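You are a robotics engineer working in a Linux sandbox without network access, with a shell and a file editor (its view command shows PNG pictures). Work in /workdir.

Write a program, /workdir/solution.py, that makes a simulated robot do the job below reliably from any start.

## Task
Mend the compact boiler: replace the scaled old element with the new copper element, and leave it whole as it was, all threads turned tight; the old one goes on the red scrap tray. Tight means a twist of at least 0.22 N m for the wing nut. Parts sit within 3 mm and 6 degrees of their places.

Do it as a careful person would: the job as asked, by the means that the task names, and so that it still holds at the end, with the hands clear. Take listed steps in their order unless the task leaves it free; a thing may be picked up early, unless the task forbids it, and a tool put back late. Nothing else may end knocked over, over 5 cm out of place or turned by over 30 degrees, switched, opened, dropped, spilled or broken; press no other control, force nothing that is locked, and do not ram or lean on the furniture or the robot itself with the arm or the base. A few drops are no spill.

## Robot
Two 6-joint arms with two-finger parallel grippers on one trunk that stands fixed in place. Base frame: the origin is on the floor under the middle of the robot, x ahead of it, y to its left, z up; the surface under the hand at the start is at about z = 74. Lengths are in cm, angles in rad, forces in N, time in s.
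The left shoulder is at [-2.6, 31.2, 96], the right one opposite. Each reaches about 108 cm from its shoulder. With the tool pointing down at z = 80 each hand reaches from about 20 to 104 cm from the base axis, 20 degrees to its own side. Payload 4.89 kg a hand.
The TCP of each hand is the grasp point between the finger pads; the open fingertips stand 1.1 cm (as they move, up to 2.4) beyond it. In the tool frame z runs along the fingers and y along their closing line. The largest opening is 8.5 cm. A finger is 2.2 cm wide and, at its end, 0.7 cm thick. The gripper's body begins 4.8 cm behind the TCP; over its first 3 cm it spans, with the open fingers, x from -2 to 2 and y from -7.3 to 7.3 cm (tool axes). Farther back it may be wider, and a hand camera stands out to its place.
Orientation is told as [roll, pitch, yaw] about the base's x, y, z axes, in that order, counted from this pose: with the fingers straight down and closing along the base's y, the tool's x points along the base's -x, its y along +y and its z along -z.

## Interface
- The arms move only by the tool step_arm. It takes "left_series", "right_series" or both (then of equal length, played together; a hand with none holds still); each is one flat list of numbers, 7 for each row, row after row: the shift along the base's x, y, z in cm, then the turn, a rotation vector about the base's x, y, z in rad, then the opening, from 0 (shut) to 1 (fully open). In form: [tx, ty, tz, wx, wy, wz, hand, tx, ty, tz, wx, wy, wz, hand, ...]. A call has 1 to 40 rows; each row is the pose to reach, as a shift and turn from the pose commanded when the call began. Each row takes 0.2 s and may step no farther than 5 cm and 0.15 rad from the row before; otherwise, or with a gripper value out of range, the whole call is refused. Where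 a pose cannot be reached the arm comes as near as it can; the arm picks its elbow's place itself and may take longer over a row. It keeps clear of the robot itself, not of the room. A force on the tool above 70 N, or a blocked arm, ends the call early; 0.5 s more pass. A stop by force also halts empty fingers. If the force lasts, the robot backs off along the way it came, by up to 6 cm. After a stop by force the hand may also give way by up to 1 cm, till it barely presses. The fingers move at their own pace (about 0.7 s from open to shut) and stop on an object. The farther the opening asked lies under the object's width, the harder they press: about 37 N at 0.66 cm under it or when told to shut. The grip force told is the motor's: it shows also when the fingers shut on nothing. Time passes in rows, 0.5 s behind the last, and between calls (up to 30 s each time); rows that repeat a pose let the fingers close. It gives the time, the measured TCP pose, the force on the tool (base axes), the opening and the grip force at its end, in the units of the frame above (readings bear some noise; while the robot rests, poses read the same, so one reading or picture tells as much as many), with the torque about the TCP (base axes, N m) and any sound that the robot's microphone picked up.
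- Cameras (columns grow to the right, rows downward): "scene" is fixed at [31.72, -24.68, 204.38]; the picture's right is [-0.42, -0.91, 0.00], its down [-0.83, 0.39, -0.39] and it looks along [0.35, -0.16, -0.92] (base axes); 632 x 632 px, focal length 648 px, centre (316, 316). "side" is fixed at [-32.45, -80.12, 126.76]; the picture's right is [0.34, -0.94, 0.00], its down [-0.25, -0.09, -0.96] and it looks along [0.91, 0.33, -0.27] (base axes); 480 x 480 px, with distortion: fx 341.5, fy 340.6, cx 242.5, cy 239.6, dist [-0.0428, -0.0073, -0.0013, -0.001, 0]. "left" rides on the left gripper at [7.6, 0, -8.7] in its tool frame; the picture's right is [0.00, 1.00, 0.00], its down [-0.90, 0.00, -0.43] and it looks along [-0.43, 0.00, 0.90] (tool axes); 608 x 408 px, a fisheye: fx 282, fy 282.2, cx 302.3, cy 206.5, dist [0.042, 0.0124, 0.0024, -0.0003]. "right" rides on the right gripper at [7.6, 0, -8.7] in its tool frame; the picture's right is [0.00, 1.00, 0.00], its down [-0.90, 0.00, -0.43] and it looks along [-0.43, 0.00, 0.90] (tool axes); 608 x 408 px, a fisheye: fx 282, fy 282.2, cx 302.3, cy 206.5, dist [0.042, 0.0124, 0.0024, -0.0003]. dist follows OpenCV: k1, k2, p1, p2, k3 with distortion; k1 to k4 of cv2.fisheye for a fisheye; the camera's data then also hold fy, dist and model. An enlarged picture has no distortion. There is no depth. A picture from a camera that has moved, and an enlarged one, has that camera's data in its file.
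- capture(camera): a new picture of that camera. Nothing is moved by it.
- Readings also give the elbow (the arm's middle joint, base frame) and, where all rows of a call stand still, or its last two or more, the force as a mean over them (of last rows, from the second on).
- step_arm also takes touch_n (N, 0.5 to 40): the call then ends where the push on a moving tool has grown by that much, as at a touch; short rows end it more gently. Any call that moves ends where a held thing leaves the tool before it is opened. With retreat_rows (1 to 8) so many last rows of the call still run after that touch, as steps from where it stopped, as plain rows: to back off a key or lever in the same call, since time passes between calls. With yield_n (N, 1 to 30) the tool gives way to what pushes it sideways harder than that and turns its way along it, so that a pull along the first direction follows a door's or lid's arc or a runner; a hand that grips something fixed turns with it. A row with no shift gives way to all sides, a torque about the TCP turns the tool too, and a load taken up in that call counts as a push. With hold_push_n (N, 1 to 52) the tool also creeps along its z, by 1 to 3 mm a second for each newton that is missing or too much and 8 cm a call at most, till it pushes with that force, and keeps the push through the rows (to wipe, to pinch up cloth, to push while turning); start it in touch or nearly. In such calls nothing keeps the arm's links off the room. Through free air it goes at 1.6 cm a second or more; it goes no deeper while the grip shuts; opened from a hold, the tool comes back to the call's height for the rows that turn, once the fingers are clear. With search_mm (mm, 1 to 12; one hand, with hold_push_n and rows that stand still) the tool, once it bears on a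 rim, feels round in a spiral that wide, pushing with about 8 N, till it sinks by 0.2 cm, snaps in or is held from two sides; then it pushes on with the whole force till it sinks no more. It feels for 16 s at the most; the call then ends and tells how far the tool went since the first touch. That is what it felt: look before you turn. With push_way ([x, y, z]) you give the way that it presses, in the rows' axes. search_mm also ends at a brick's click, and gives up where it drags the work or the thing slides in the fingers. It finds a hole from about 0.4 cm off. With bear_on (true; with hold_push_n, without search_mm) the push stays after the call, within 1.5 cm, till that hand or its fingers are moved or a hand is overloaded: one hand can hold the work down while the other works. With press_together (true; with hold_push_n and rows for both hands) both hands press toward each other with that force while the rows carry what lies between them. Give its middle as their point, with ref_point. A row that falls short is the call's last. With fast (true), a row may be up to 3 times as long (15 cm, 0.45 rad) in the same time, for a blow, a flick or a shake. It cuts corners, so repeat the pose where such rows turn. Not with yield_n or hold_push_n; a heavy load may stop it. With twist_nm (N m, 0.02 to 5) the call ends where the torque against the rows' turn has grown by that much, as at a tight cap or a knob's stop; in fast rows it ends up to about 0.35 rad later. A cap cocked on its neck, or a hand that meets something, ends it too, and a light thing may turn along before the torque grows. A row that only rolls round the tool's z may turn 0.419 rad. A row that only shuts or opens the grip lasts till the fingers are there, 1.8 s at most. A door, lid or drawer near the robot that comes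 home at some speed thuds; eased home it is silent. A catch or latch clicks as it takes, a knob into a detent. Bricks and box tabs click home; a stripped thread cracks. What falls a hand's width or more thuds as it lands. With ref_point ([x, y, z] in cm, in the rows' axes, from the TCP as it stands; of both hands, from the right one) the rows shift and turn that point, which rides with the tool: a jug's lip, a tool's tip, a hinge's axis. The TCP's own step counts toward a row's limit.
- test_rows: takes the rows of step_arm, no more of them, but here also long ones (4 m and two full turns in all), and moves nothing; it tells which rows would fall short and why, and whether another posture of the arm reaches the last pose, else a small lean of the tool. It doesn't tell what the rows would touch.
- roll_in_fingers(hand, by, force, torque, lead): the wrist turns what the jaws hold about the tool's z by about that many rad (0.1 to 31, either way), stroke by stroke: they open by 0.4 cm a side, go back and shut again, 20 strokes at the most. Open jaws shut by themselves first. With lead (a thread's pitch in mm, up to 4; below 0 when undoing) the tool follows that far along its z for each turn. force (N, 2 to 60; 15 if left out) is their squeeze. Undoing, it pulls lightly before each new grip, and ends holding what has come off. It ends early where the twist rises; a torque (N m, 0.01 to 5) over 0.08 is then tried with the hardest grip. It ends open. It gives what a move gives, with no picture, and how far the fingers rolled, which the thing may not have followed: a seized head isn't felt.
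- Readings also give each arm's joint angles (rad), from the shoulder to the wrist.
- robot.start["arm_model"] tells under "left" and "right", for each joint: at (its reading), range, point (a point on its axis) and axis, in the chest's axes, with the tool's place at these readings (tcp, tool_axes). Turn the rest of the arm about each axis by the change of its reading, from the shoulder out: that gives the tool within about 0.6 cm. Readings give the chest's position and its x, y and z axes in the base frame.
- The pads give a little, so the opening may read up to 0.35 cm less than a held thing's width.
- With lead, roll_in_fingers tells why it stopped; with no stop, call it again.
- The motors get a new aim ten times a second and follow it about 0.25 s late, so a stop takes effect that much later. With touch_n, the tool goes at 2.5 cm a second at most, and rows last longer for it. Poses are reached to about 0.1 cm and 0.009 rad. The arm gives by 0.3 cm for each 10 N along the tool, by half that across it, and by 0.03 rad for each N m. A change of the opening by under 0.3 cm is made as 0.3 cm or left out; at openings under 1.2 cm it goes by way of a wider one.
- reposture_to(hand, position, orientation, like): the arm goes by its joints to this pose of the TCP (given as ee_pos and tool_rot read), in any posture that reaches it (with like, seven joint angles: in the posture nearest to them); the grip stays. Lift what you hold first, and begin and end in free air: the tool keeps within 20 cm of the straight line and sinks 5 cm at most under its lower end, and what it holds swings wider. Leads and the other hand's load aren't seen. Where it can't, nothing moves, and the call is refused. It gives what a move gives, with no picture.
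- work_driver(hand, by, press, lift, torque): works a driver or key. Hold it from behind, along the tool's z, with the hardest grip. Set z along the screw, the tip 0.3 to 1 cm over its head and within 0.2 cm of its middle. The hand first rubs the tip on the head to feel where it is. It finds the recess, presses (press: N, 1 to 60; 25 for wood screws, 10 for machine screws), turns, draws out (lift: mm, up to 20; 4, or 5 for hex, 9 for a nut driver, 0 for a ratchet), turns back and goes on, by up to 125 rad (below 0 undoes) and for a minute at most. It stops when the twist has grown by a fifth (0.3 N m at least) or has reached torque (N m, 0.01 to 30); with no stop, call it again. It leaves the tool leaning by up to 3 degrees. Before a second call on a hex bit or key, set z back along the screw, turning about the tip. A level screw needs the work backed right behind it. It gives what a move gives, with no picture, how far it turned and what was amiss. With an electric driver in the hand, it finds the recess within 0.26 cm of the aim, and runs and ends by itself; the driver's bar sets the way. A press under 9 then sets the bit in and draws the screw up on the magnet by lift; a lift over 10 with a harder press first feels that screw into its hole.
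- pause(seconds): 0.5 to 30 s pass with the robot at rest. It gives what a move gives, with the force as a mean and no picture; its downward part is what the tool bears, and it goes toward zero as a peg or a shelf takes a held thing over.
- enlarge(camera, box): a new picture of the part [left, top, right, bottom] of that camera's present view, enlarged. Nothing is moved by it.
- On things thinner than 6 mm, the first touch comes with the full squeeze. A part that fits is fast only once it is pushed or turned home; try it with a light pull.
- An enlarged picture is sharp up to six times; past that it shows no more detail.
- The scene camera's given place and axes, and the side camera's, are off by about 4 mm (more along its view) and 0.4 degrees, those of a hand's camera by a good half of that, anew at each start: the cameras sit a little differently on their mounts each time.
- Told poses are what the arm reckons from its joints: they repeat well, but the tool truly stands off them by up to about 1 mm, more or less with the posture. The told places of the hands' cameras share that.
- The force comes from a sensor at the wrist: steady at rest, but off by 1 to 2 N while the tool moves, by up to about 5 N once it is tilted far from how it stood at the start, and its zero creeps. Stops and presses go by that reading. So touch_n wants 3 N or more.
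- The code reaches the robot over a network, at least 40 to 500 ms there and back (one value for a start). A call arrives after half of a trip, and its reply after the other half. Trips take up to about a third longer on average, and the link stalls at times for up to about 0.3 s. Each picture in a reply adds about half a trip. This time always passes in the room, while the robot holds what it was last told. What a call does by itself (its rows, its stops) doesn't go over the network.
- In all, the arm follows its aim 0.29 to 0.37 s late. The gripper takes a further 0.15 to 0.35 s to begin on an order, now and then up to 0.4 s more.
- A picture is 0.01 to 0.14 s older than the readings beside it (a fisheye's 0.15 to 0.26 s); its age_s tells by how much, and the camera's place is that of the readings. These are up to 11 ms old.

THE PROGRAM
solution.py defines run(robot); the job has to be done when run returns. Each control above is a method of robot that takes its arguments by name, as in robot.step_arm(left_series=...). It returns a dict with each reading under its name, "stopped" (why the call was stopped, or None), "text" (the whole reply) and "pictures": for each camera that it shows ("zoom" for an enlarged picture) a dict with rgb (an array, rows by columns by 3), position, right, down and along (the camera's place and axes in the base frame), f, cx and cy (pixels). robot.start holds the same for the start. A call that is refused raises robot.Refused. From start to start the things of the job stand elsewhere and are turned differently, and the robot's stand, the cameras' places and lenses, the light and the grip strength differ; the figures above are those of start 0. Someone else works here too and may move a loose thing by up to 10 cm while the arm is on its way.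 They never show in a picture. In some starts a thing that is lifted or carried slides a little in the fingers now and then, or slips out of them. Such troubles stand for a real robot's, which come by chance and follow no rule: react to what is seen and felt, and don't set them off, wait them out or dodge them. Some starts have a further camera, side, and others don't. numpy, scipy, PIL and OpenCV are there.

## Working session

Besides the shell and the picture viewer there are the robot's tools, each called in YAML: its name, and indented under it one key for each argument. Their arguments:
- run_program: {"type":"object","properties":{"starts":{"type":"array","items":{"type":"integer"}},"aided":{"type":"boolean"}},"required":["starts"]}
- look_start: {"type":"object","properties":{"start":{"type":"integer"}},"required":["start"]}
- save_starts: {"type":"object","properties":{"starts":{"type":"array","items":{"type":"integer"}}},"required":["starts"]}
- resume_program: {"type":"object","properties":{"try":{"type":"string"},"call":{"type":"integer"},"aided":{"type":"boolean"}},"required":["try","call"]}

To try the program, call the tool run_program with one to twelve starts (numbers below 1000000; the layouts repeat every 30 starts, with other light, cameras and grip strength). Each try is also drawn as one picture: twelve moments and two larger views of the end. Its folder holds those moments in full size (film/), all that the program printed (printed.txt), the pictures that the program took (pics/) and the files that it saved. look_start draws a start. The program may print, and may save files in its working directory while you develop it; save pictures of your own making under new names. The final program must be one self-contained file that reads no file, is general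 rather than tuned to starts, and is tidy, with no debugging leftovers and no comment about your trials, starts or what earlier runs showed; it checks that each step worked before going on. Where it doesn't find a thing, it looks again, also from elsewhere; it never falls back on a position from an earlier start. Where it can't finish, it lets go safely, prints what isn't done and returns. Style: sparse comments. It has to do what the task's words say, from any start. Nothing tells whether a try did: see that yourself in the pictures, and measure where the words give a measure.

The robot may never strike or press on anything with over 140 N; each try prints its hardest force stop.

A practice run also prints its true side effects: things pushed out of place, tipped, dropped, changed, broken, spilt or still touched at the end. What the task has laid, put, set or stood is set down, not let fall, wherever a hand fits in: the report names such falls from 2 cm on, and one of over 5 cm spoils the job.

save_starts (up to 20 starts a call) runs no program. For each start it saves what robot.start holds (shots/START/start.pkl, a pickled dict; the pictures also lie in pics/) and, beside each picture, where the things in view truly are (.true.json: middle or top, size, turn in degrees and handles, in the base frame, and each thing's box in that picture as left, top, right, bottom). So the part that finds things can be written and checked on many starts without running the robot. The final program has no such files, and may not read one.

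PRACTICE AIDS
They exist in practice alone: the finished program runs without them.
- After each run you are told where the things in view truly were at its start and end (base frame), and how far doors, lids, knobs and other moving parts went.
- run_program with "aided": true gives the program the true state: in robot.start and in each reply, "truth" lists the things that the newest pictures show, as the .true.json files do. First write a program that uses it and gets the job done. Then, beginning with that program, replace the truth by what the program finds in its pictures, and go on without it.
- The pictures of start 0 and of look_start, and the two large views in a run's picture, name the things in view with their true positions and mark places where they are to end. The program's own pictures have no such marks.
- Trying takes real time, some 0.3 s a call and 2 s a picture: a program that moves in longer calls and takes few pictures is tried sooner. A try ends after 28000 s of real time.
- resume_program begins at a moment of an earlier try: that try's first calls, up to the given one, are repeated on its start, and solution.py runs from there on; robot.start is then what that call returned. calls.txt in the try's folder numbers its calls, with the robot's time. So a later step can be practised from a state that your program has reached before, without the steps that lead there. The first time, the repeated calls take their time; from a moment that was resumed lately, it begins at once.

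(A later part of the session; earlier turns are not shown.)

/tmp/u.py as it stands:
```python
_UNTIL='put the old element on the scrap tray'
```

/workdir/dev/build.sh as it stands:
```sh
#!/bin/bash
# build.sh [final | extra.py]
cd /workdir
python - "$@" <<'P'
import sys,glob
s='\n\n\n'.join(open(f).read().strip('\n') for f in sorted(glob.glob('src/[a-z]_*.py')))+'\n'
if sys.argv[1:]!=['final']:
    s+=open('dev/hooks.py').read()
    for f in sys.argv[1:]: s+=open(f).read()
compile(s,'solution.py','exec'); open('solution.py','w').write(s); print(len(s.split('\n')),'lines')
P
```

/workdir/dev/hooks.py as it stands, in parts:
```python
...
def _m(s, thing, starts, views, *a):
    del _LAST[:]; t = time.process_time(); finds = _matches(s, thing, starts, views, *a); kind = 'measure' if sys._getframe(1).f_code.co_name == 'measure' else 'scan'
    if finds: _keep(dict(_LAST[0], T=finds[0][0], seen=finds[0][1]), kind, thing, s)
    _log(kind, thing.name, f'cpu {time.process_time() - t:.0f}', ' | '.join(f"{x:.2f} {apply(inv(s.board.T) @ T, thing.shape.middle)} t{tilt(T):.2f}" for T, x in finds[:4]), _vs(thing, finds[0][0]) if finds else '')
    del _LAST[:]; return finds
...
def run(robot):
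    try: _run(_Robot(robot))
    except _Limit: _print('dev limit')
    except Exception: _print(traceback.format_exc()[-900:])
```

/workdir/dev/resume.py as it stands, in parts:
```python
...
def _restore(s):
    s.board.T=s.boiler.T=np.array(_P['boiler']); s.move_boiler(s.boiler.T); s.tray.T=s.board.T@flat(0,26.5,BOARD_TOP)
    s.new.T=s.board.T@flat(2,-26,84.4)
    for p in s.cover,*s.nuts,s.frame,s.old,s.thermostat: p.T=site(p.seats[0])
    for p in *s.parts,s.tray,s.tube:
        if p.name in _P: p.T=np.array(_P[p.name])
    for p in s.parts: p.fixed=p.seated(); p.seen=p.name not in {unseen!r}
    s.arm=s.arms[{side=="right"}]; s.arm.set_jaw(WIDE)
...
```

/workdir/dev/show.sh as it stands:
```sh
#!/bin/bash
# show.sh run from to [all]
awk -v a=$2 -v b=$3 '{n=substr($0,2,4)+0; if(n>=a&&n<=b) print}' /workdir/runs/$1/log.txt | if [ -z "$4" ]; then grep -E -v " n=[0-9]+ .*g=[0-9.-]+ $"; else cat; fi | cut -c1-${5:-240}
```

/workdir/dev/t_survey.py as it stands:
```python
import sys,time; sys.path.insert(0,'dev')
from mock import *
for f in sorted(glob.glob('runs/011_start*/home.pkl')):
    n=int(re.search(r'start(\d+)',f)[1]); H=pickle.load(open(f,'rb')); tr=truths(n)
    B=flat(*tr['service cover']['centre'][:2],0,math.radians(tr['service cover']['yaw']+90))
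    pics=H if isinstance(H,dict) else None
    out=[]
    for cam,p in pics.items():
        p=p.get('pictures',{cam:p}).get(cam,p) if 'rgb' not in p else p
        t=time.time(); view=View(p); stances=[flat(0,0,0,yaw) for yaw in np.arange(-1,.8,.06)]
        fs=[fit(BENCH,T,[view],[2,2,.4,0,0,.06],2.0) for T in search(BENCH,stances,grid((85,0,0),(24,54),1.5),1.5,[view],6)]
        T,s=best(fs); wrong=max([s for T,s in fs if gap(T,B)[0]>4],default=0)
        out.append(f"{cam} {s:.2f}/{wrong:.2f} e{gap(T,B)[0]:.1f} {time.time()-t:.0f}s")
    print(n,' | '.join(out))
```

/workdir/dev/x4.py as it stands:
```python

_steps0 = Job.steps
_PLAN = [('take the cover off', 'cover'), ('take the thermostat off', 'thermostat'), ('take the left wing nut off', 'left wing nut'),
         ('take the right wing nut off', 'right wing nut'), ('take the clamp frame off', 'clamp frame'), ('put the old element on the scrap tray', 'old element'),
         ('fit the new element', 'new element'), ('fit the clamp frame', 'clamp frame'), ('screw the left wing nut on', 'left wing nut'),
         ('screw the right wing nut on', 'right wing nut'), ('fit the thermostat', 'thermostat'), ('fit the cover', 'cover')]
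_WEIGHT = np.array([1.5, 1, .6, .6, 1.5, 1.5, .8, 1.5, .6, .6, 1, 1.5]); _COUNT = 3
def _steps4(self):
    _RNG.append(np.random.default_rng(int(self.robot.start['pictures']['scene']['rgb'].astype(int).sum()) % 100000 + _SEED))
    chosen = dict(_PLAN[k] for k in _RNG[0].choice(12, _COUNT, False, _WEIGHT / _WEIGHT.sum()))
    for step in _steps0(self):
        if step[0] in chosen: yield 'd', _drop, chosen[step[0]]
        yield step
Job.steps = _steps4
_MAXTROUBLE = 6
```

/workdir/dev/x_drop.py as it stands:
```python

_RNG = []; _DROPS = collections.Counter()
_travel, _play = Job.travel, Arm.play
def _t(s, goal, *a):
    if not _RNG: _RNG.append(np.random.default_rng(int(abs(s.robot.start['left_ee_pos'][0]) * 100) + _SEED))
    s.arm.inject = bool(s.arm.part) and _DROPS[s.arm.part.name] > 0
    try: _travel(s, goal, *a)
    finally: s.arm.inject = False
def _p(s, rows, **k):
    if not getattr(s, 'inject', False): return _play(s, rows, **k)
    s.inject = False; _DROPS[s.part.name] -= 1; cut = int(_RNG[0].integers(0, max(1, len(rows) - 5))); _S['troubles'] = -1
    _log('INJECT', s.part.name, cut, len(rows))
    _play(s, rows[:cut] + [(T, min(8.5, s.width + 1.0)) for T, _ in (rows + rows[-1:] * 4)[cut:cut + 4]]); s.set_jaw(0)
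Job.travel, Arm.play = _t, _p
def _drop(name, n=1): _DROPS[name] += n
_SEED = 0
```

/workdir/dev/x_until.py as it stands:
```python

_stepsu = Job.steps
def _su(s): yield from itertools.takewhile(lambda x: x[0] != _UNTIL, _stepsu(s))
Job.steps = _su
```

```bash
cd /workdir; OMP_NUM_THREADS=1 python dev/t_survey.py > /tmp/sv.txt & OMP_NUM_THREADS=1 timeout 500 python dev/t_set.py run 0 1 frame _start95 | cut -c1-130; wait; cat /tmp/sv.txt
```

```text
021_start95 168 scan clamp frame 71s least 0.35 old 0.32near new 0.52TRUE next 0.32
021_start95 172 measure clamp frame 11s least 0.35 old 0.36near new 0.62TRUE next 0.36
021_start95 192 scan clamp frame 79s least 0.35 old 0.54TRUE new 0.54TRUE next 0.48
021_start95 196 measure clamp frame 10s least 0.35 old 0.63TRUE new 0.63TRUE next 0.52
021_start95 216 scan clamp frame 73s least 0.35 old 0.49near new 0.56TRUE next 0.49
021_start95 220 measure clamp frame 10s least 0.35 old 0.59TRUE new 0.59TRUE next 0.41
022_start95 19 scan clamp frame 68s least 0.35 old 0.28near new 0.52TRUE next 0.3
022_start95 23 measure clamp frame 11s least 0.35 old 0.19false new 0.67TRUE next 0.39
022_start95 29 scan clamp frame 77s least 0.35 old 0.22false new 0.19false next 0.19
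022_start95 35 scan clamp frame 72s least 0.35 old 0.16false new 0.53TRUE next 0.33
0 scene 0.67/0.38 e0.8 0s | right 0.48/0.29 e0.4 0s | left 0.49/0.34 e0.5 0s | side 0.66/0.31 e0.4 0s
1 scene 0.66/0.26 e0.3 0s | right 0.40/0.21 e0.4 0s | left 0.47/0.30 e0.5 0s | side 0.65/0.28 e1.0 0s
11 scene 0.63/0.28 e0.4 0s | right 0.41/0.21 e0.6 0s | left 0.52/0.28 e0.4 0s
12 scene 0.68/0.37 e0.6 0s | right 0.47/0.23 e0.3 0s | left 0.52/0.21 e0.3 0s | side 0.63/0.27 e0.5 0s
13 scene 0.62/0.33 e1.6 0s | right 0.40/0.24 e0.4 0s | left 0.49/0.25 e0.4 0s | side 0.62/0.29 e0.5 0s
14 scene 0.63/0.25 e0.5 0s | right 0.41/0.23 e0.5 0s | left 0.44/0.26 e0.8 0s
2 scene 0.68/0.35 e0.7 0s | right 0.45/0.24 e0.8 0s | left 0.52/0.25 e0.4 0s | side 0.64/0.32 e0.8 0s
3 scene 0.68/0.40 e0.7 0s | right 0.50/0.28 e0.5 0s | left 0.55/0.25 e0.2 0s | side 0.71/0.38 e0.5 0s
4 scene 0.64/0.38 e1.2 0s | right 0.51/0.26 e0.2 0s | left 0.48/0.25 e0.3 0s | side 0.67/0.25 e0.6 0s
5 scene 0.67/0.36 e1.0 0s | right 0.41/0.21 e0.2 0s | left 0.47/0.26 e0.8 0s | side 0.62/0.25 e0.4 0s
7 scene 0.66/0.42 e0.3 0s | right 0.40/0.22 e0.4 0s | left 0.44/0.28 e0.3 0s | side 0.66/0.30 e0.6 0s
9 scene 0.62/0.31 e1.2 0s | right 0.40/0.23 e0.4 0s | left 0.47/0.30 e0.5 0s | side 0.67/0.29 e0.5 0s
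```

```bash
cd /workdir; sed -i 's/p.fixed=p.seated(); p.seen=p.name not in {unseen!r}/p.seen=p.name not in {unseen!r}; p.fixed=p.seen and p.seated()/' dev/resume.py; python dev/resume.py 021_start95 158 5 left 'take the clamp frame off' 'clamp frame'; dev/build.sh dev/x_res.py dev/x_until.py /tmp/u.py
```

```text
1869 lines
```

resume_program:
  try: "021_start95"
  call: 158
  aided: true

```text
start 95: the program ran to its end; ended at 745 s after 43 calls; force stops 0; side effects: none; picture: runs/023_start95/film.png
truly, at the start (base frame, cm): new copper element middle [94.1, -12.6, 81.2], turned 104.0 degrees; service cover middle [84.9, 17.5, 93.6], turned -92.0 degrees; red scrap tray top [86.0, 44.0, 75.6], turned -92.0 degrees
truly, at the end (base frame, cm): oval gasket middle [85.0, 17.4, 90.0], turned -92.0 degrees; new copper element middle [94.1, -12.6, 81.2], turned 104.0 degrees; clamp frame middle [75.9, 9.2, 90.9], turned -92.0 degrees; wing nut middle [76.5, 23.1, 91.2], turned -2.0 degrees; wing nut middle [76.4, 19.7, 91.2], turned -1.0 degrees; stem thermostat middle [73.4, -15.1, 80.6], turned -93.0 degrees; service cover middle [70.0, 42.0, 79.4], turned -92.0 degrees; scaled old element middle [85.0, 17.4, 87.1], turned -92.0 degrees; red scrap tray top [86.0, 43.9, 75.6], turned -92.0 degrees; compact boiler middle [85.9, 17.4, 83.9], turned -92.0 degrees; repair board middle [83.8, 17.5, 79.7], turned -92.0 degrees
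[41 744.3] The boiler is mended.
```

```bash
cd /workdir; dev/show.sh 023_start95 0 60 all 250 | tail -40
```

```text
[   1  579.5]    l n=1  p=[ -8.85  -8.62 101.31] r=[-0.   0.  -1.6] f=[-0.7  0.1 -0.7] tz=0.01 w=8.47 g=0.0 
[   1  579.5] >> locate clamp frame
[   2  582.2]    l n=9  p=[ -1.01   2.28 104.08] r=[-0.   0.  -1.6] f=[-0.8 -0.5  0.2] tz=0.0 w=8.47 g=0.0 
[   4  586.4]    l n=15  p=[ -3.15   0.54 103.98] r=[ 0.   0.  -0.3] f=[-0.4  0.2  0.7] tz=0.0 w=8.47 g=0.0 
[   6  590.5]    l n=15  p=[ -2.17  -1.98 104.01] r=[0.   0.   0.99] f=[-1.3 -0.2 -0.3] tz=0.0 w=8.47 g=0.0 
[   7  590.5] calibrate boiler: seen 0.62 at [-0.08 -0.05  0.  ] yaw -0.2 moved [-0.08 -0.05  0.  ] ERR [-1.07  0.09  0.3 ] yaw -0.0 tilt 0.0/0 [-0.27  0.22  0.14  0.77 -0.24 -0.1 ]
[   8  600.0]    l n=30  p=[  0.23   5.68 111.73] r=[ 0.1   0.02 -1.99] f=[-0.6 -0.8  0.4] tz=0.01 w=8.47 g=0.0 
[  10  604.7]    l n=18  p=[ -5.63   1.34 111.78] r=[ 0.01  0.   -0.3 ] f=[-0.2  0.  -0.2] tz=-0.01 w=8.47 g=0.1 
[  12  609.4]    l n=18  p=[ -2.74  -5.26 111.76] r=[-0.1   0.01  1.4 ] f=[-0.5  0.5 -0.2] tz=-0.01 w=8.47 g=0.0 
[  13  609.4] scan clamp frame cpu 23 0.57 [-3.53 -3.3  91.99] t0.69 | 0.57 [-3.53 -3.3  91.99] t0.69 | 0.57 [-3.53 -3.3  91.99] t0.69 | 0.57 [-3.53 -3.3  91.99] t0.69 ERR [0.08 0.04 0.09] yaw -0.5 tilt 39.7/39
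[  14  646.0]    l n=27  p=[ -4.61   0.67 107.84] r=[-0.    0.   -1.35] f=[-0.7 -0.7  0.3] tz=0.02 w=8.47 g=0.0 
[  16  651.1]    l n=20  p=[ -6.69  -5.9  107.9 ] r=[ 0.   -0.    0.65] f=[-0.7  0.7  0. ] tz=-0.02 w=8.47 g=0.1 
[  17  651.1] scan clamp frame cpu 8 0.61 [-3.55 -3.28 92.03] t0.68 | 0.61 [-3.55 -3.28 92.03] t0.68 | 0.61 [-3.55 -3.28 92.03] t0.68 | 0.61 [-3.55 -3.28 92.03] t0.68 ERR [0.06 0.07 0.13] yaw -0.5 tilt 39.1/39
[  17  651.1] >> pick clamp frame (0.25, np.float64(0.9))
[  18  669.2]    l n=29  p=[-5.3  -3.6  98.32] r=[ 0.68  0.04 -1.56] f=[-0.4  0.2  0.7] tz=-0.02 w=1.48 g=0.1 
[  19  669.2] check clamp frame: seen 0.63 at [-3.06 -3.29 91.39] yaw 1.5 moved [ 0.05 -0.05  0.  ] ERR [0.11 0.02 0.02] yaw -0.4 tilt 39.1/39 
[  20  670.9]    l n=2  p=[-4.27 -3.57 97.1 ] r=[ 0.68  0.04 -1.57] f=[0.7 0.  0.3] tz=-0.01 w=1.48 g=0.1 
[  21  672.5]    l n=4 {'touch_n': 6} p=[-3.2  -3.48 95.92] r=[ 0.68  0.04 -1.56] f=[0.4 0.  0.6] tz=0.0 w=1.48 g=0.1 
[  22  673.8]    l n=2 {'touch_n': 6} p=[-2.76 -3.43 95.25] r=[ 0.69  0.04 -1.56] f=[ 0.2  0.2 -0.1] tz=-0.01 w=1.48 g=0.1 
[  23  675.5]    l n=1  p=[-2.77 -3.43 95.28] r=[ 0.69  0.03 -1.57] f=[0.1 0.1 1.5] tz=0.03 w=0.23 g=38.2 
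[  24  678.1]    l n=9  p=[-2.74 -3.4  98.23] r=[ 0.69  0.04 -1.57] f=[ 0.9  0.1 -1.5] tz=-0.02 w=0.23 g=38.1 
[  24  678.1] >> put ('boiler', array([-8.8, -8.6, 90.2]), 0.0)
[  24  678.1] >> lower ('boiler', array([-8.8, -8.6, 90.2]), 0.0)
[  25  681.2]    l n=11  p=[-6.23 -8.66 95.49] r=[ 0.    0.01 -1.61] f=[-1.3 -0.4 -0.4] tz=0.01 w=0.23 g=37.6 
[  26  681.2] check_grip clamp frame: seen 0.63 at [-8.85 -8.59 92.8 ] yaw -0.3 moved [0.06 0.05 0.1 ] ERR [0.09 0.01 0.09] yaw -0.2 tilt 1.8/1 
[  27  681.2] check boiler: seen 0.64 at [-0.07 -0.07  0.  ] yaw -0.3 moved [ 0.01 -0.02  0.  ] ERR [-1.07  0.07  0.3 ] yaw -0.2 tilt 0.0/0 
[  28  683.7]    l n=4 {'touch_n': 5} p=[-6.32 -8.61 93.91] r=[ 0.01 -0.03 -1.61] f=[-0.6 -0.3 -1. ] tz=0.02 w=0.23 g=37.6 
[  29  685.9]    l n=8 {'touch_n': 3.5} p=[-6.32 -8.61 92.95] r=[ 0.01 -0.02 -1.61] f=[-0.9 -0.1  0.5] tz=0.01 w=0.23 g=37.3 stopped in row 7 (left hand): the force on the tool changed by as much as was asked
[  29  685.9] << lower True height 0.04 ERR [0.11 0.02 0.03] yaw -0.2 tilt 0.4/0
[  30  687.4]    l n=1  p=[-6.33 -8.6  92.95] r=[ 0.01 -0.02 -1.61] f=[-1.3 -0.1  0.1] tz=0.03 w=1.48 g=0.2 
[  31  690.1]    l n=5 {'touch_n': 10} p=[-6.39 -8.55 96.97] r=[ 0.01 -0.02 -1.61] f=[-0.8 -0.3 -0.3] tz=0.0 w=1.48 g=0.1 
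[  31  690.1] >> locate clamp frame
[  32  693.2]    l n=11  p=[ -6.04  -3.67 103.55] r=[-0.    0.   -2.14] f=[-1.4 -0.8 -0.1] tz=0.0 w=8.53 g=0.0 
[  34  698.0]    l n=18  p=[-14.15  -6.38 103.59] r=[ 0.   -0.   -0.44] f=[-0.5 -0.3 -0.2] tz=0.0 w=8.53 g=0.0 
[  36  702.7]    l n=18  p=[-10.48 -14.02 103.56] r=[ 0.   -0.    1.26] f=[-1.2  0.  -0.4] tz=-0.02 w=8.53 g=0.0 
[  37  702.7] scan clamp frame cpu 23 0.58 [-8.99 -8.59 90.95] t0.00 | 0.58 [-8.99 -8.59 90.95] t0.00 | 0.58 [-8.99 -8.59 90.95] t0.00 | 0.58 [-8.99 -8.59 90.95] t0.00 ERR [0.05 0.03 0.05] yaw -0.1 tilt 0.2/0
[  38  739.1]    l n=26  p=[ -9.69  -4.61 106.76] r=[-0.    0.   -1.43] f=[-0.6 -0.9 -0.3] tz=-0.01 w=8.53 g=0.1 
[  40  744.3]    l n=20  p=[-12.37 -10.92 106.86] r=[0.   0.   0.56] f=[-0.3 -0.2  0.1] tz=0.0 w=8.53 g=0.0 
[  41  744.3] scan clamp frame cpu 8 0.67 [-8.98 -8.59 90.98] t0.01 | 0.67 [-8.98 -8.59 90.98] t0.01 | 0.67 [-8.98 -8.59 90.98] t0.01 | 0.67 [-8.98 -8.59 90.98] t0.01 ERR [0.05 0.03 0.08] yaw -0.0 tilt 0.3/0
[  41  744.3] PRINT The boiler is mended.
```

```bash
cd /workdir; sed -i "s/co_name == 'measure'/co_name == 'examine'/" dev/hooks.py; cat > /tmp/c.py <<'P'
_COUNT = 2; _WEIGHT = np.array([1, 1.5, .8, .8, 1, 1, 1.5, 1, .8, .8, 1.5, 1])
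P
dev/build.sh dev/x_drop.py dev/x4.py /tmp/c.py
```

```text
1875 lines
```

run_program:
  starts: [120,121,122,123,124,126,127,128,130,131,133,134]
  aided: true

```text
start 120: the program ran to its end; ended at 7 s after 3 calls; force stops 0; side effects: none; picture: runs/024_start120/film.png
truly, at the start (base frame, cm): new copper element middle [73.3, -59.2, 81.2], turned -171.0 degrees; service cover middle [80.9, -31.1, 93.6], turned -125.0 degrees; red scrap tray top [95.9, -9.3, 75.6], turned -125.0 degrees
truly, at the end (base frame, cm): new copper element middle [73.3, -59.2, 81.2], turned -171.0 degrees; service cover middle [80.9, -31.1, 93.6], turned -125.0 degrees; red scrap tray top [95.9, -9.3, 75.6], turned -125.0 degrees
n
    job.persist(*step)
    ~~~~~~~~~~~^^^^^^^
  File "solution.py", line 1724, in persist
    return action(*things)
  File "solution.py", line 1423, in survey
    self.use(max(self.arms, key=lambda arm: arm.posture(self.boiler.T @ tool(100 * Z, 0)).slack))
    ~~~~~~~~^^^^^^^^^^^^^^^^^^^^^^^^^^^^^^^^^^^^^^^^^^^^^^^^^^^^^^^^^^^^^^^^^^^^^^^^^^^^^^^^^^^^^
  File "solution.py", line 1045, in use
    self.calibrate()
    ~~~~~~~~~~~~~~^^
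  File "solution.py", line 1799, in g
    try: return f(s, *a, **k)
                ~^^^^^^^^^^^^
  File "solution.py", line 1111, in calibrate
    if self.face(apply(self.boiler.T, (-1, 0, 92)), 30 if shut else 23, turn)]
       ~~~~~~~~~^^^^^^^^^^^^^^^^^^^^^^^^^^^^^^^^^^^^^^^^^^^^^^^^^^^^^^^^^^^^^
  File "solution.py", line 1103, in face
    self.travel(T, leeway=8)
    ~~~~~~~~~~~^^^^^^^^^^^^^
TypeError: _t() got an unexpected keyword argument 'leeway'

start 121: the program ran to its end; ended at 7 s after 3 calls; force stops 0; side effects: none; picture: runs/024_start121/film.png
truly, at the start (base frame, cm): new copper element middle [96.5, -5.8, 81.2], turned 107.0 degrees; service cover middle [87.7, 20.6, 93.6], turned -87.0 degrees; red scrap tray top [86.3, 47.1, 75.6], turned -87.0 degrees
truly, at the end (base frame, cm): new copper element middle [96.5, -5.8, 81.2], turned 107.0 degrees; service cover middle [87.7, 20.6, 93.6], turned -87.0 degrees; red scrap tray top [86.3, 47.1, 75.6], turned -87.0 degrees
n
    job.persist(*step)
    ~~~~~~~~~~~^^^^^^^
  File "solution.py", line 1724, in persist
    return action(*things)
  File "solution.py", line 1423, in survey
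    self.use(max(self.arms, key=lambda arm: arm.posture(self.boiler.T @ tool(100 * Z, 0)).slack))
    ~~~~~~~~^^^^^^^^^^^^^^^^^^^^^^^^^^^^^^^^^^^^^^^^^^^^^^^^^^^^^^^^^^^^^^^^^^^^^^^^^^^^^^^^^^^^^
  File "solution.py", line 1045, in use
    self.calibrate()
    ~~~~~~~~~~~~~~^^
  File "solution.py", line 1799, in g
    try: return f(s, *a, **k)
                ~^^^^^^^^^^^^
  File "solution.py", line 1111, in calibrate
    if self.face(apply(self.boiler.T, (-1, 0, 92)), 30 if shut else 23, turn)]
       ~~~~~~~~~^^^^^^^^^^^^^^^^^^^^^^^^^^^^^^^^^^^^^^^^^^^^^^^^^^^^^^^^^^^^^
  File "solution.py", line 1103, in face
    self.travel(T, leeway=8)
    ~~~~~~~~~~~^^^^^^^^^^^^^
TypeError: _t() got an unexpected keyword argument 'leeway'

start 122: the program ran to its end; ended at 7 s after 3 calls; force stops 0; side effects: none; picture: runs/024_start122/film.png
truly, at the start (base frame, cm): new copper element middle [88.9, -29.5, 79.2], turned -2.0 degrees; service cover middle [82.7, -0.9, 93.6], turned -103.0 degrees; red scrap tray top [88.9, 24.8, 75.6], turned -103.0 degrees
truly, at the end (base frame, cm): new copper element middle [88.9, -29.5, 79.2], turned -2.0 degrees; service cover middle [82.7, -0.9, 93.6], turned -103.0 degrees; red scrap tray top [88.9, 24.8, 75.6], turned -103.0 degrees
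n
    job.persist(*step)
    ~~~~~~~~~~~^^^^^^^
  File "solution.py", line 1724, in persist
    return action(*things)
  File "solution.py", line 1423, in survey
    self.use(max(self.arms, key=lambda arm: arm.posture(self.boiler.T @ tool(100 * Z, 0)).slack))
    ~~~~~~~~^^^^^^^^^^^^^^^^^^^^^^^^^^^^^^^^^^^^^^^^^^^^^^^^^^^^^^^^^^^^^^^^^^^^^^^^^^^^^^^^^^^^^
  File "solution.py", line 1045, in use
    self.calibrate()
    ~~~~~~~~~~~~~~^^
  File "solution.py", line 1799, in g
    try: return f(s, *a, **k)
                ~^^^^^^^^^^^^
  File "solution.py", line 1111, in calibrate
    if self.face(apply(self.boiler.T, (-1, 0, 92)), 30 if shut else 23, turn)]
       ~~~~~~~~~^^^^^^^^^^^^^^^^^^^^^^^^^^^^^^^^^^^^^^^^^^^^^^^^^^^^^^^^^^^^^
  File "solution.py", line 1103, in face
    self.travel(T, leeway=8)
    ~~~~~~~~~~~^^^^^^^^^^^^^
TypeError: _t() got an unexpected keyword argument 'leeway'

start 123: the program ran to its end; ended at 6 s after 3 calls; force stops 0; side effects: none; picture: runs/024_start123/film.png
truly, at the start (base frame, cm): new copper element middle [85.5, -41.3, 81.2], turned 91.0 degrees; service cover middle [82.4, -11.9, 93.6], turned -102.0 degrees; red scrap tray top [88.1, 14.0, 75.6], turned -102.0 degrees
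truly, at the end (base frame, cm): new copper element middle [85.5, -41.3, 81.2], turned 91.0 degrees; service cover middle [82.4, -11.9, 93.6], turned -102.0 degrees; red scrap tray top [88.1, 14.0, 75.6], turned -102.0 degrees
n
    job.persist(*step)
    ~~~~~~~~~~~^^^^^^^
  File "solution.py", line 1724, in persist
    return action(*things)
  File "solution.py", line 1423, in survey
    self.use(max(self.arms, key=lambda arm: arm.posture(self.boiler.T @ tool(100 * Z, 0)).slack))
    ~~~~~~~~^^^^^^^^^^^^^^^^^^^^^^^^^^^^^^^^^^^^^^^^^^^^^^^^^^^^^^^^^^^^^^^^^^^^^^^^^^^^^^^^^^^^^
  File "solution.py", line 1045, in use
    self.calibrate()
    ~~~~~~~~~~~~~~^^
  File "solution.py", line 1799, in g
    try: return f(s, *a, **k)
                ~^^^^^^^^^^^^
  File "solution.py", line 1111, in calibrate
    if self.face(apply(self.boiler.T, (-1, 0, 92)), 30 if shut else 23, turn)]
       ~~~~~~~~~^^^^^^^^^^^^^^^^^^^^^^^^^^^^^^^^^^^^^^^^^^^^^^^^^^^^^^^^^^^^^
  File "solution.py", line 1103, in face
    self.travel(T, leeway=8)
    ~~~~~~~~~~~^^^^^^^^^^^^^
TypeError: _t() got an unexpected keyword argument 'leeway'

start 124: the program ran to its end; ended at 7 s after 3 calls; force stops 0; side effects: none; picture: runs/024_start124/film.png
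truly, at the start (base frame, cm): new copper element middle [74.5, -16.6, 81.2], turned 101.0 degrees; service cover middle [80.8, 11.0, 93.6], turned -93.0 degrees; red scrap tray top [81.9, 37.4, 75.6], turned -93.0 degrees; scrap tray middle [81.9, 37.4, 76.7], turned -93.0 degrees; compact boiler middle [81.7, 10.9, 83.9], turned -93.0 degrees
truly, at the end (base frame, cm): new copper element middle [74.5, -16.6, 81.2], turned 101.0 degrees; service cover middle [80.8, 11.0, 93.6], turned -93.0 degrees; red scrap tray top [81.9, 37.4, 75.6], turned -93.0 degrees
n
    job.persist(*step)
    ~~~~~~~~~~~^^^^^^^
  File "solution.py", line 1724, in persist
    return action(*things)
  File "solution.py", line 1423, in survey
    self.use(max(self.arms, key=lambda arm: arm.posture(self.boiler.T @ tool(100 * Z, 0)).slack))
    ~~~~~~~~^^^^^^^^^^^^^^^^^^^^^^^^^^^^^^^^^^^^^^^^^^^^^^^^^^^^^^^^^^^^^^^^^^^^^^^^^^^^^^^^^^^^^
  File "solution.py", line 1045, in use
    self.calibrate()
    ~~~~~~~~~~~~~~^^
  File "solution.py", line 1799, in g
    try: return f(s, *a, **k)
                ~^^^^^^^^^^^^
  File "solution.py", line 1111, in calibrate
    if self.face(apply(self.boiler.T, (-1, 0, 92)), 30 if shut else 23, turn)]
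       ~~~~~~~~~^^^^^^^^^^^^^^^^^^^^^^^^^^^^^^^^^^^^^^^^^^^^^^^^^^^^^^^^^^^^^
  File "solution.py", line 1103, in face
    self.travel(T, leeway=8)
    ~~~~~~~~~~~^^^^^^^^^^^^^
TypeError: _t() got an unexpected keyword argument 'leeway'

start 126: the program ran to its end; ended at 7 s after 3 calls; force stops 0; side effects: none; picture: runs/024_start126/film.png
truly, at the start (base frame, cm): new copper element middle [92.2, -3.1, 81.4], turned -61.0 degrees; service cover middle [81.6, 23.2, 93.6], turned -81.0 degrees; red scrap tray top [77.5, 49.4, 75.6], turned -81.0 degrees
truly, at the end (base frame, cm): new copper element middle [92.2, -3.1, 81.4], turned -61.0 degrees; service cover middle [81.6, 23.2, 93.6], turned -81.0 degrees; red scrap tray top [77.5, 49.4, 75.6], turned -81.0 degrees
n
    job.persist(*step)
    ~~~~~~~~~~~^^^^^^^
  File "solution.py", line 1724, in persist
    return action(*things)
  File "solution.py", line 1423, in survey
    self.use(max(self.arms, key=lambda arm: arm.posture(self.boiler.T @ tool(100 * Z, 0)).slack))
    ~~~~~~~~^^^^^^^^^^^^^^^^^^^^^^^^^^^^^^^^^^^^^^^^^^^^^^^^^^^^^^^^^^^^^^^^^^^^^^^^^^^^^^^^^^^^^
  File "solution.py", line 1045, in use
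    self.calibrate()
    ~~~~~~~~~~~~~~^^
  File "solution.py", line 1799, in g
    try: return f(s, *a, **k)
                ~^^^^^^^^^^^^
  File "solution.py", line 1111, in calibrate
    if self.face(apply(self.boiler.T, (-1, 0, 92)), 30 if shut else 23, turn)]
       ~~~~~~~~~^^^^^^^^^^^^^^^^^^^^^^^^^^^^^^^^^^^^^^^^^^^^^^^^^^^^^^^^^^^^^
  File "solution.py", line 1103, in face
    self.travel(T, leeway=8)
    ~~~~~~~~~~~^^^^^^^^^^^^^
TypeError: _t() got an unexpected keyword argument 'leeway'

start 127: the program ran to its end; ended at 7 s after 3 calls; force stops 0; side effects: none; picture: runs/024_start127/film.png
truly, at the start (base frame, cm): new copper element middle [99.4, -6.6, 81.2], turned -134.0 degrees; service cover middle [86.6, 20.3, 93.6], turned -85.0 degrees; red scrap tray top [84.2, 46.7, 75.6], turned -85.0 degrees
truly, at the end (base frame, cm): new copper element middle [99.4, -6.6, 81.2], turned -134.0 degrees; service cover middle [86.6, 20.3, 93.6], turned -85.0 degrees; red scrap tray top [84.2, 46.7, 75.6], turned -85.0 degrees
n
    job.persist(*step)
    ~~~~~~~~~~~^^^^^^^
  File "solution.py", line 1724, in persist
    return action(*things)
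  File "solution.py", line 1423, in survey
    self.use(max(self.arms, key=lambda arm: arm.posture(self.boiler.T @ tool(100 * Z, 0)).slack))
    ~~~~~~~~^^^^^^^^^^^^^^^^^^^^^^^^^^^^^^^^^^^^^^^^^^^^^^^^^^^^^^^^^^^^^^^^^^^^^^^^^^^^^^^^^^^^^
  File "solution.py", line 1045, in use
    self.calibrate()
    ~~~~~~~~~~~~~~^^
  File "solution.py", line 1799, in g
    try: return f(s, *a, **k)
                ~^^^^^^^^^^^^
  File "solution.py", line 1111, in calibrate
    if self.face(apply(self.boiler.T, (-1, 0, 92)), 30 if shut else 23, turn)]
       ~~~~~~~~~^^^^^^^^^^^^^^^^^^^^^^^^^^^^^^^^^^^^^^^^^^^^^^^^^^^^^^^^^^^^^
  File "solution.py", line 1103, in face
    self.travel(T, leeway=8)
    ~~~~~~~~~~~^^^^^^^^^^^^^
TypeError: _t() got an unexpected keyword argument 'leeway'

start 128: the program ran to its end; ended at 9 s after 3 calls; force stops 0; side effects: none; picture: runs/024_start128/film.png
truly, at the start (base frame, cm): new copper element middle [90.1, -2.5, 81.3], turned 28.0 degrees; service cover middle [80.0, 25.2, 93.6], turned -88.0 degrees; red scrap tray top [78.9, 51.7, 75.6], turned -88.0 degrees
truly, at the end (base frame, cm): new copper element middle [90.1, -2.5, 81.3], turned 28.0 degrees; service cover middle [80.0, 25.2, 93.6], turned -88.0 degrees; red scrap tray top [78.9, 51.7, 75.6], turned -88.0 degrees
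n
    job.persist(*step)
    ~~~~~~~~~~~^^^^^^^
  File "solution.py", line 1724, in persist
    return action(*things)
  File "solution.py", line 1423, in survey
    self.use(max(self.arms, key=lambda arm: arm.posture(self.boiler.T @ tool(100 * Z, 0)).slack))
    ~~~~~~~~^^^^^^^^^^^^^^^^^^^^^^^^^^^^^^^^^^^^^^^^^^^^^^^^^^^^^^^^^^^^^^^^^^^^^^^^^^^^^^^^^^^^^
  File "solution.py", line 1045, in use
    self.calibrate()
    ~~~~~~~~~~~~~~^^
  File "solution.py", line 1799, in g
    try: return f(s, *a, **k)
                ~^^^^^^^^^^^^
  File "solution.py", line 1111, in calibrate
    if self.face(apply(self.boiler.T, (-1, 0, 92)), 30 if shut else 23, turn)]
       ~~~~~~~~~^^^^^^^^^^^^^^^^^^^^^^^^^^^^^^^^^^^^^^^^^^^^^^^^^^^^^^^^^^^^^
  File "solution.py", line 1103, in face
    self.travel(T, leeway=8)
    ~~~~~~~~~~~^^^^^^^^^^^^^
TypeError: _t() got an unexpected keyword argument 'leeway'

start 130: the program ran to its end; ended at 6 s after 3 calls; force stops 0; side effects: none; picture: runs/024_start130/film.png
truly, at the start (base frame, cm): new copper element middle [69.7, -31.2, 81.2], turned 10.0 degrees; service cover middle [81.6, -6.5, 93.6], turned -105.0 degrees; red scrap tray top [88.4, 19.1, 75.6], turned -105.0 degrees
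truly, at the end (base frame, cm): new copper element middle [69.7, -31.2, 81.2], turned 10.0 degrees; service cover middle [81.6, -6.5, 93.6], turned -105.0 degrees; red scrap tray top [88.4, 19.1, 75.6], turned -105.0 degrees
n
    job.persist(*step)
    ~~~~~~~~~~~^^^^^^^
  File "solution.py", line 1724, in persist
    return action(*things)
  File "solution.py", line 1423, in survey
    self.use(max(self.arms, key=lambda arm: arm.posture(self.boiler.T @ tool(100 * Z, 0)).slack))
    ~~~~~~~~^^^^^^^^^^^^^^^^^^^^^^^^^^^^^^^^^^^^^^^^^^^^^^^^^^^^^^^^^^^^^^^^^^^^^^^^^^^^^^^^^^^^^
  File "solution.py", line 1045, in use
    self.calibrate()
    ~~~~~~~~~~~~~~^^
  File "solution.py", line 1799, in g
    try: return f(s, *a, **k)
                ~^^^^^^^^^^^^
  File "solution.py", line 1111, in calibrate
    if self.face(apply(self.boiler.T, (-1, 0, 92)), 30 if shut else 23, turn)]
       ~~~~~~~~~^^^^^^^^^^^^^^^^^^^^^^^^^^^^^^^^^^^^^^^^^^^^^^^^^^^^^^^^^^^^^
  File "solution.py", line 1103, in face
    self.travel(T, leeway=8)
    ~~~~~~~~~~~^^^^^^^^^^^^^
TypeError: _t() got an unexpected keyword argument 'leeway'

start 131: the program ran to its end; ended at 6 s after 3 calls; force stops 0; side effects: none; picture: runs/024_start131/film.png
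truly, at the start (base frame, cm): new copper element middle [90.5, -11.3, 81.2], turned -179.0 degrees; service cover middle [88.4, 15.8, 93.6], turned -99.0 degrees; red scrap tray top [92.6, 41.9, 75.6], turned -99.0 degrees
truly, at the end (base frame, cm): new copper element middle [90.5, -11.3, 81.2], turned -179.0 degrees; service cover middle [88.4, 15.8, 93.6], turned -99.0 degrees; red scrap tray top [92.6, 41.9, 75.6], turned -99.0 degrees
n
    job.persist(*step)
    ~~~~~~~~~~~^^^^^^^
  File "solution.py", line 1724, in persist
    return action(*things)
  File "solution.py", line 1423, in survey
    self.use(max(self.arms, key=lambda arm: arm.posture(self.boiler.T @ tool(100 * Z, 0)).slack))
    ~~~~~~~~^^^^^^^^^^^^^^^^^^^^^^^^^^^^^^^^^^^^^^^^^^^^^^^^^^^^^^^^^^^^^^^^^^^^^^^^^^^^^^^^^^^^^
  File "solution.py", line 1045, in use
    self.calibrate()
    ~~~~~~~~~~~~~~^^
  File "solution.py", line 1799, in g
    try: return f(s, *a, **k)
                ~^^^^^^^^^^^^
  File "solution.py", line 1111, in calibrate
    if self.face(apply(self.boiler.T, (-1, 0, 92)), 30 if shut else 23, turn)]
       ~~~~~~~~~^^^^^^^^^^^^^^^^^^^^^^^^^^^^^^^^^^^^^^^^^^^^^^^^^^^^^^^^^^^^^
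  File "solution.py", line 1103, in face
    self.travel(T, leeway=8)
    ~~~~~~~~~~~^^^^^^^^^^^^^
TypeError: _t() got an unexpected keyword argument 'leeway'

start 133: the program ran to its end; ended at 7 s after 3 calls; force stops 0; side effects: none; picture: runs/024_start133/film.png
truly, at the start (base frame, cm): new copper element middle [66.0, -40.3, 81.2], turned -90.0 degrees; service cover middle [87.7, -20.0, 93.6], turned -122.0 degrees; red scrap tray top [101.8, 2.4, 75.6], turned -122.0 degrees
truly, at the end (base frame, cm): new copper element middle [66.0, -40.3, 81.2], turned -90.0 degrees; service cover middle [87.7, -20.0, 93.6], turned -122.0 degrees; red scrap tray top [101.8, 2.4, 75.6], turned -122.0 degrees
n
    job.persist(*step)
    ~~~~~~~~~~~^^^^^^^
  File "solution.py", line 1724, in persist
    return action(*things)
  File "solution.py", line 1423, in survey
    self.use(max(self.arms, key=lambda arm: arm.posture(self.boiler.T @ tool(100 * Z, 0)).slack))
    ~~~~~~~~^^^^^^^^^^^^^^^^^^^^^^^^^^^^^^^^^^^^^^^^^^^^^^^^^^^^^^^^^^^^^^^^^^^^^^^^^^^^^^^^^^^^^
  File "solution.py", line 1045, in use
    self.calibrate()
    ~~~~~~~~~~~~~~^^
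  File "solution.py", line 1799, in g
    try: return f(s, *a, **k)
                ~^^^^^^^^^^^^
  File "solution.py", line 1111, in calibrate
    if self.face(apply(self.boiler.T, (-1, 0, 92)), 30 if shut else 23, turn)]
       ~~~~~~~~~^^^^^^^^^^^^^^^^^^^^^^^^^^^^^^^^^^^^^^^^^^^^^^^^^^^^^^^^^^^^^
  File "solution.py", line 1103, in face
    self.travel(T, leeway=8)
    ~~~~~~~~~~~^^^^^^^^^^^^^
TypeError: _t() got an unexpected keyword argument 'leeway'

start 134: the program ran to its end; ended at 7 s after 3 calls; force stops 0; side effects: none; picture: runs/024_start134/film.png
truly, at the start (base frame, cm): new copper element middle [75.8, -7.1, 81.2], turned -138.0 degrees; service cover middle [84.8, 20.1, 93.6], turned -96.0 degrees; red scrap tray top [87.6, 46.5, 75.6], turned -96.0 degrees
truly, at the end (base frame, cm): new copper element middle [75.8, -7.1, 81.2], turned -138.0 degrees; service cover middle [84.8, 20.1, 93.6], turned -96.0 degrees; red scrap tray top [87.6, 46.5, 75.6], turned -96.0 degrees
n
    job.persist(*step)
    ~~~~~~~~~~~^^^^^^^
  File "solution.py", line 1724, in persist
    return action(*things)
  File "solution.py", line 1423, in survey
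    self.use(max(self.arms, key=lambda arm: arm.posture(self.boiler.T @ tool(100 * Z, 0)).slack))
    ~~~~~~~~^^^^^^^^^^^^^^^^^^^^^^^^^^^^^^^^^^^^^^^^^^^^^^^^^^^^^^^^^^^^^^^^^^^^^^^^^^^^^^^^^^^^^
  File "solution.py", line 1045, in use
    self.calibrate()
    ~~~~~~~~~~~~~~^^
  File "solution.py", line 1799, in g
    try: return f(s, *a, **k)
                ~^^^^^^^^^^^^
  File "solution.py", line 1111, in calibrate
    if self.face(apply(self.boiler.T, (-1, 0, 92)), 30 if shut else 23, turn)]
       ~~~~~~~~~^^^^^^^^^^^^^^^^^^^^^^^^^^^^^^^^^^^^^^^^^^^^^^^^^^^^^^^^^^^^^
  File "solution.py", line 1103, in face
    self.travel(T, leeway=8)
    ~~~~~~~~~~~^^^^^^^^^^^^^
TypeError: _t() got an unexpected keyword argument 'leeway'
```

```bash
cd /workdir; sed -i 's/def _t(s, goal, \*a):/def _t(s, goal, *a, **k):/; s/try: _travel(s, goal, \*a)/try: _travel(s, goal, *a, **k)/' dev/x_drop.py; sed -i 's/traceback.format_exc()\[-900:\])/traceback.format_exc()[-250:]); _log(traceback.format_exc())/' dev/hooks.py; cp /tmp/c.py dev/x5.py; dev/build.sh dev/x_drop.py dev/x4.py dev/x5.py
```

```text
1875 lines
```

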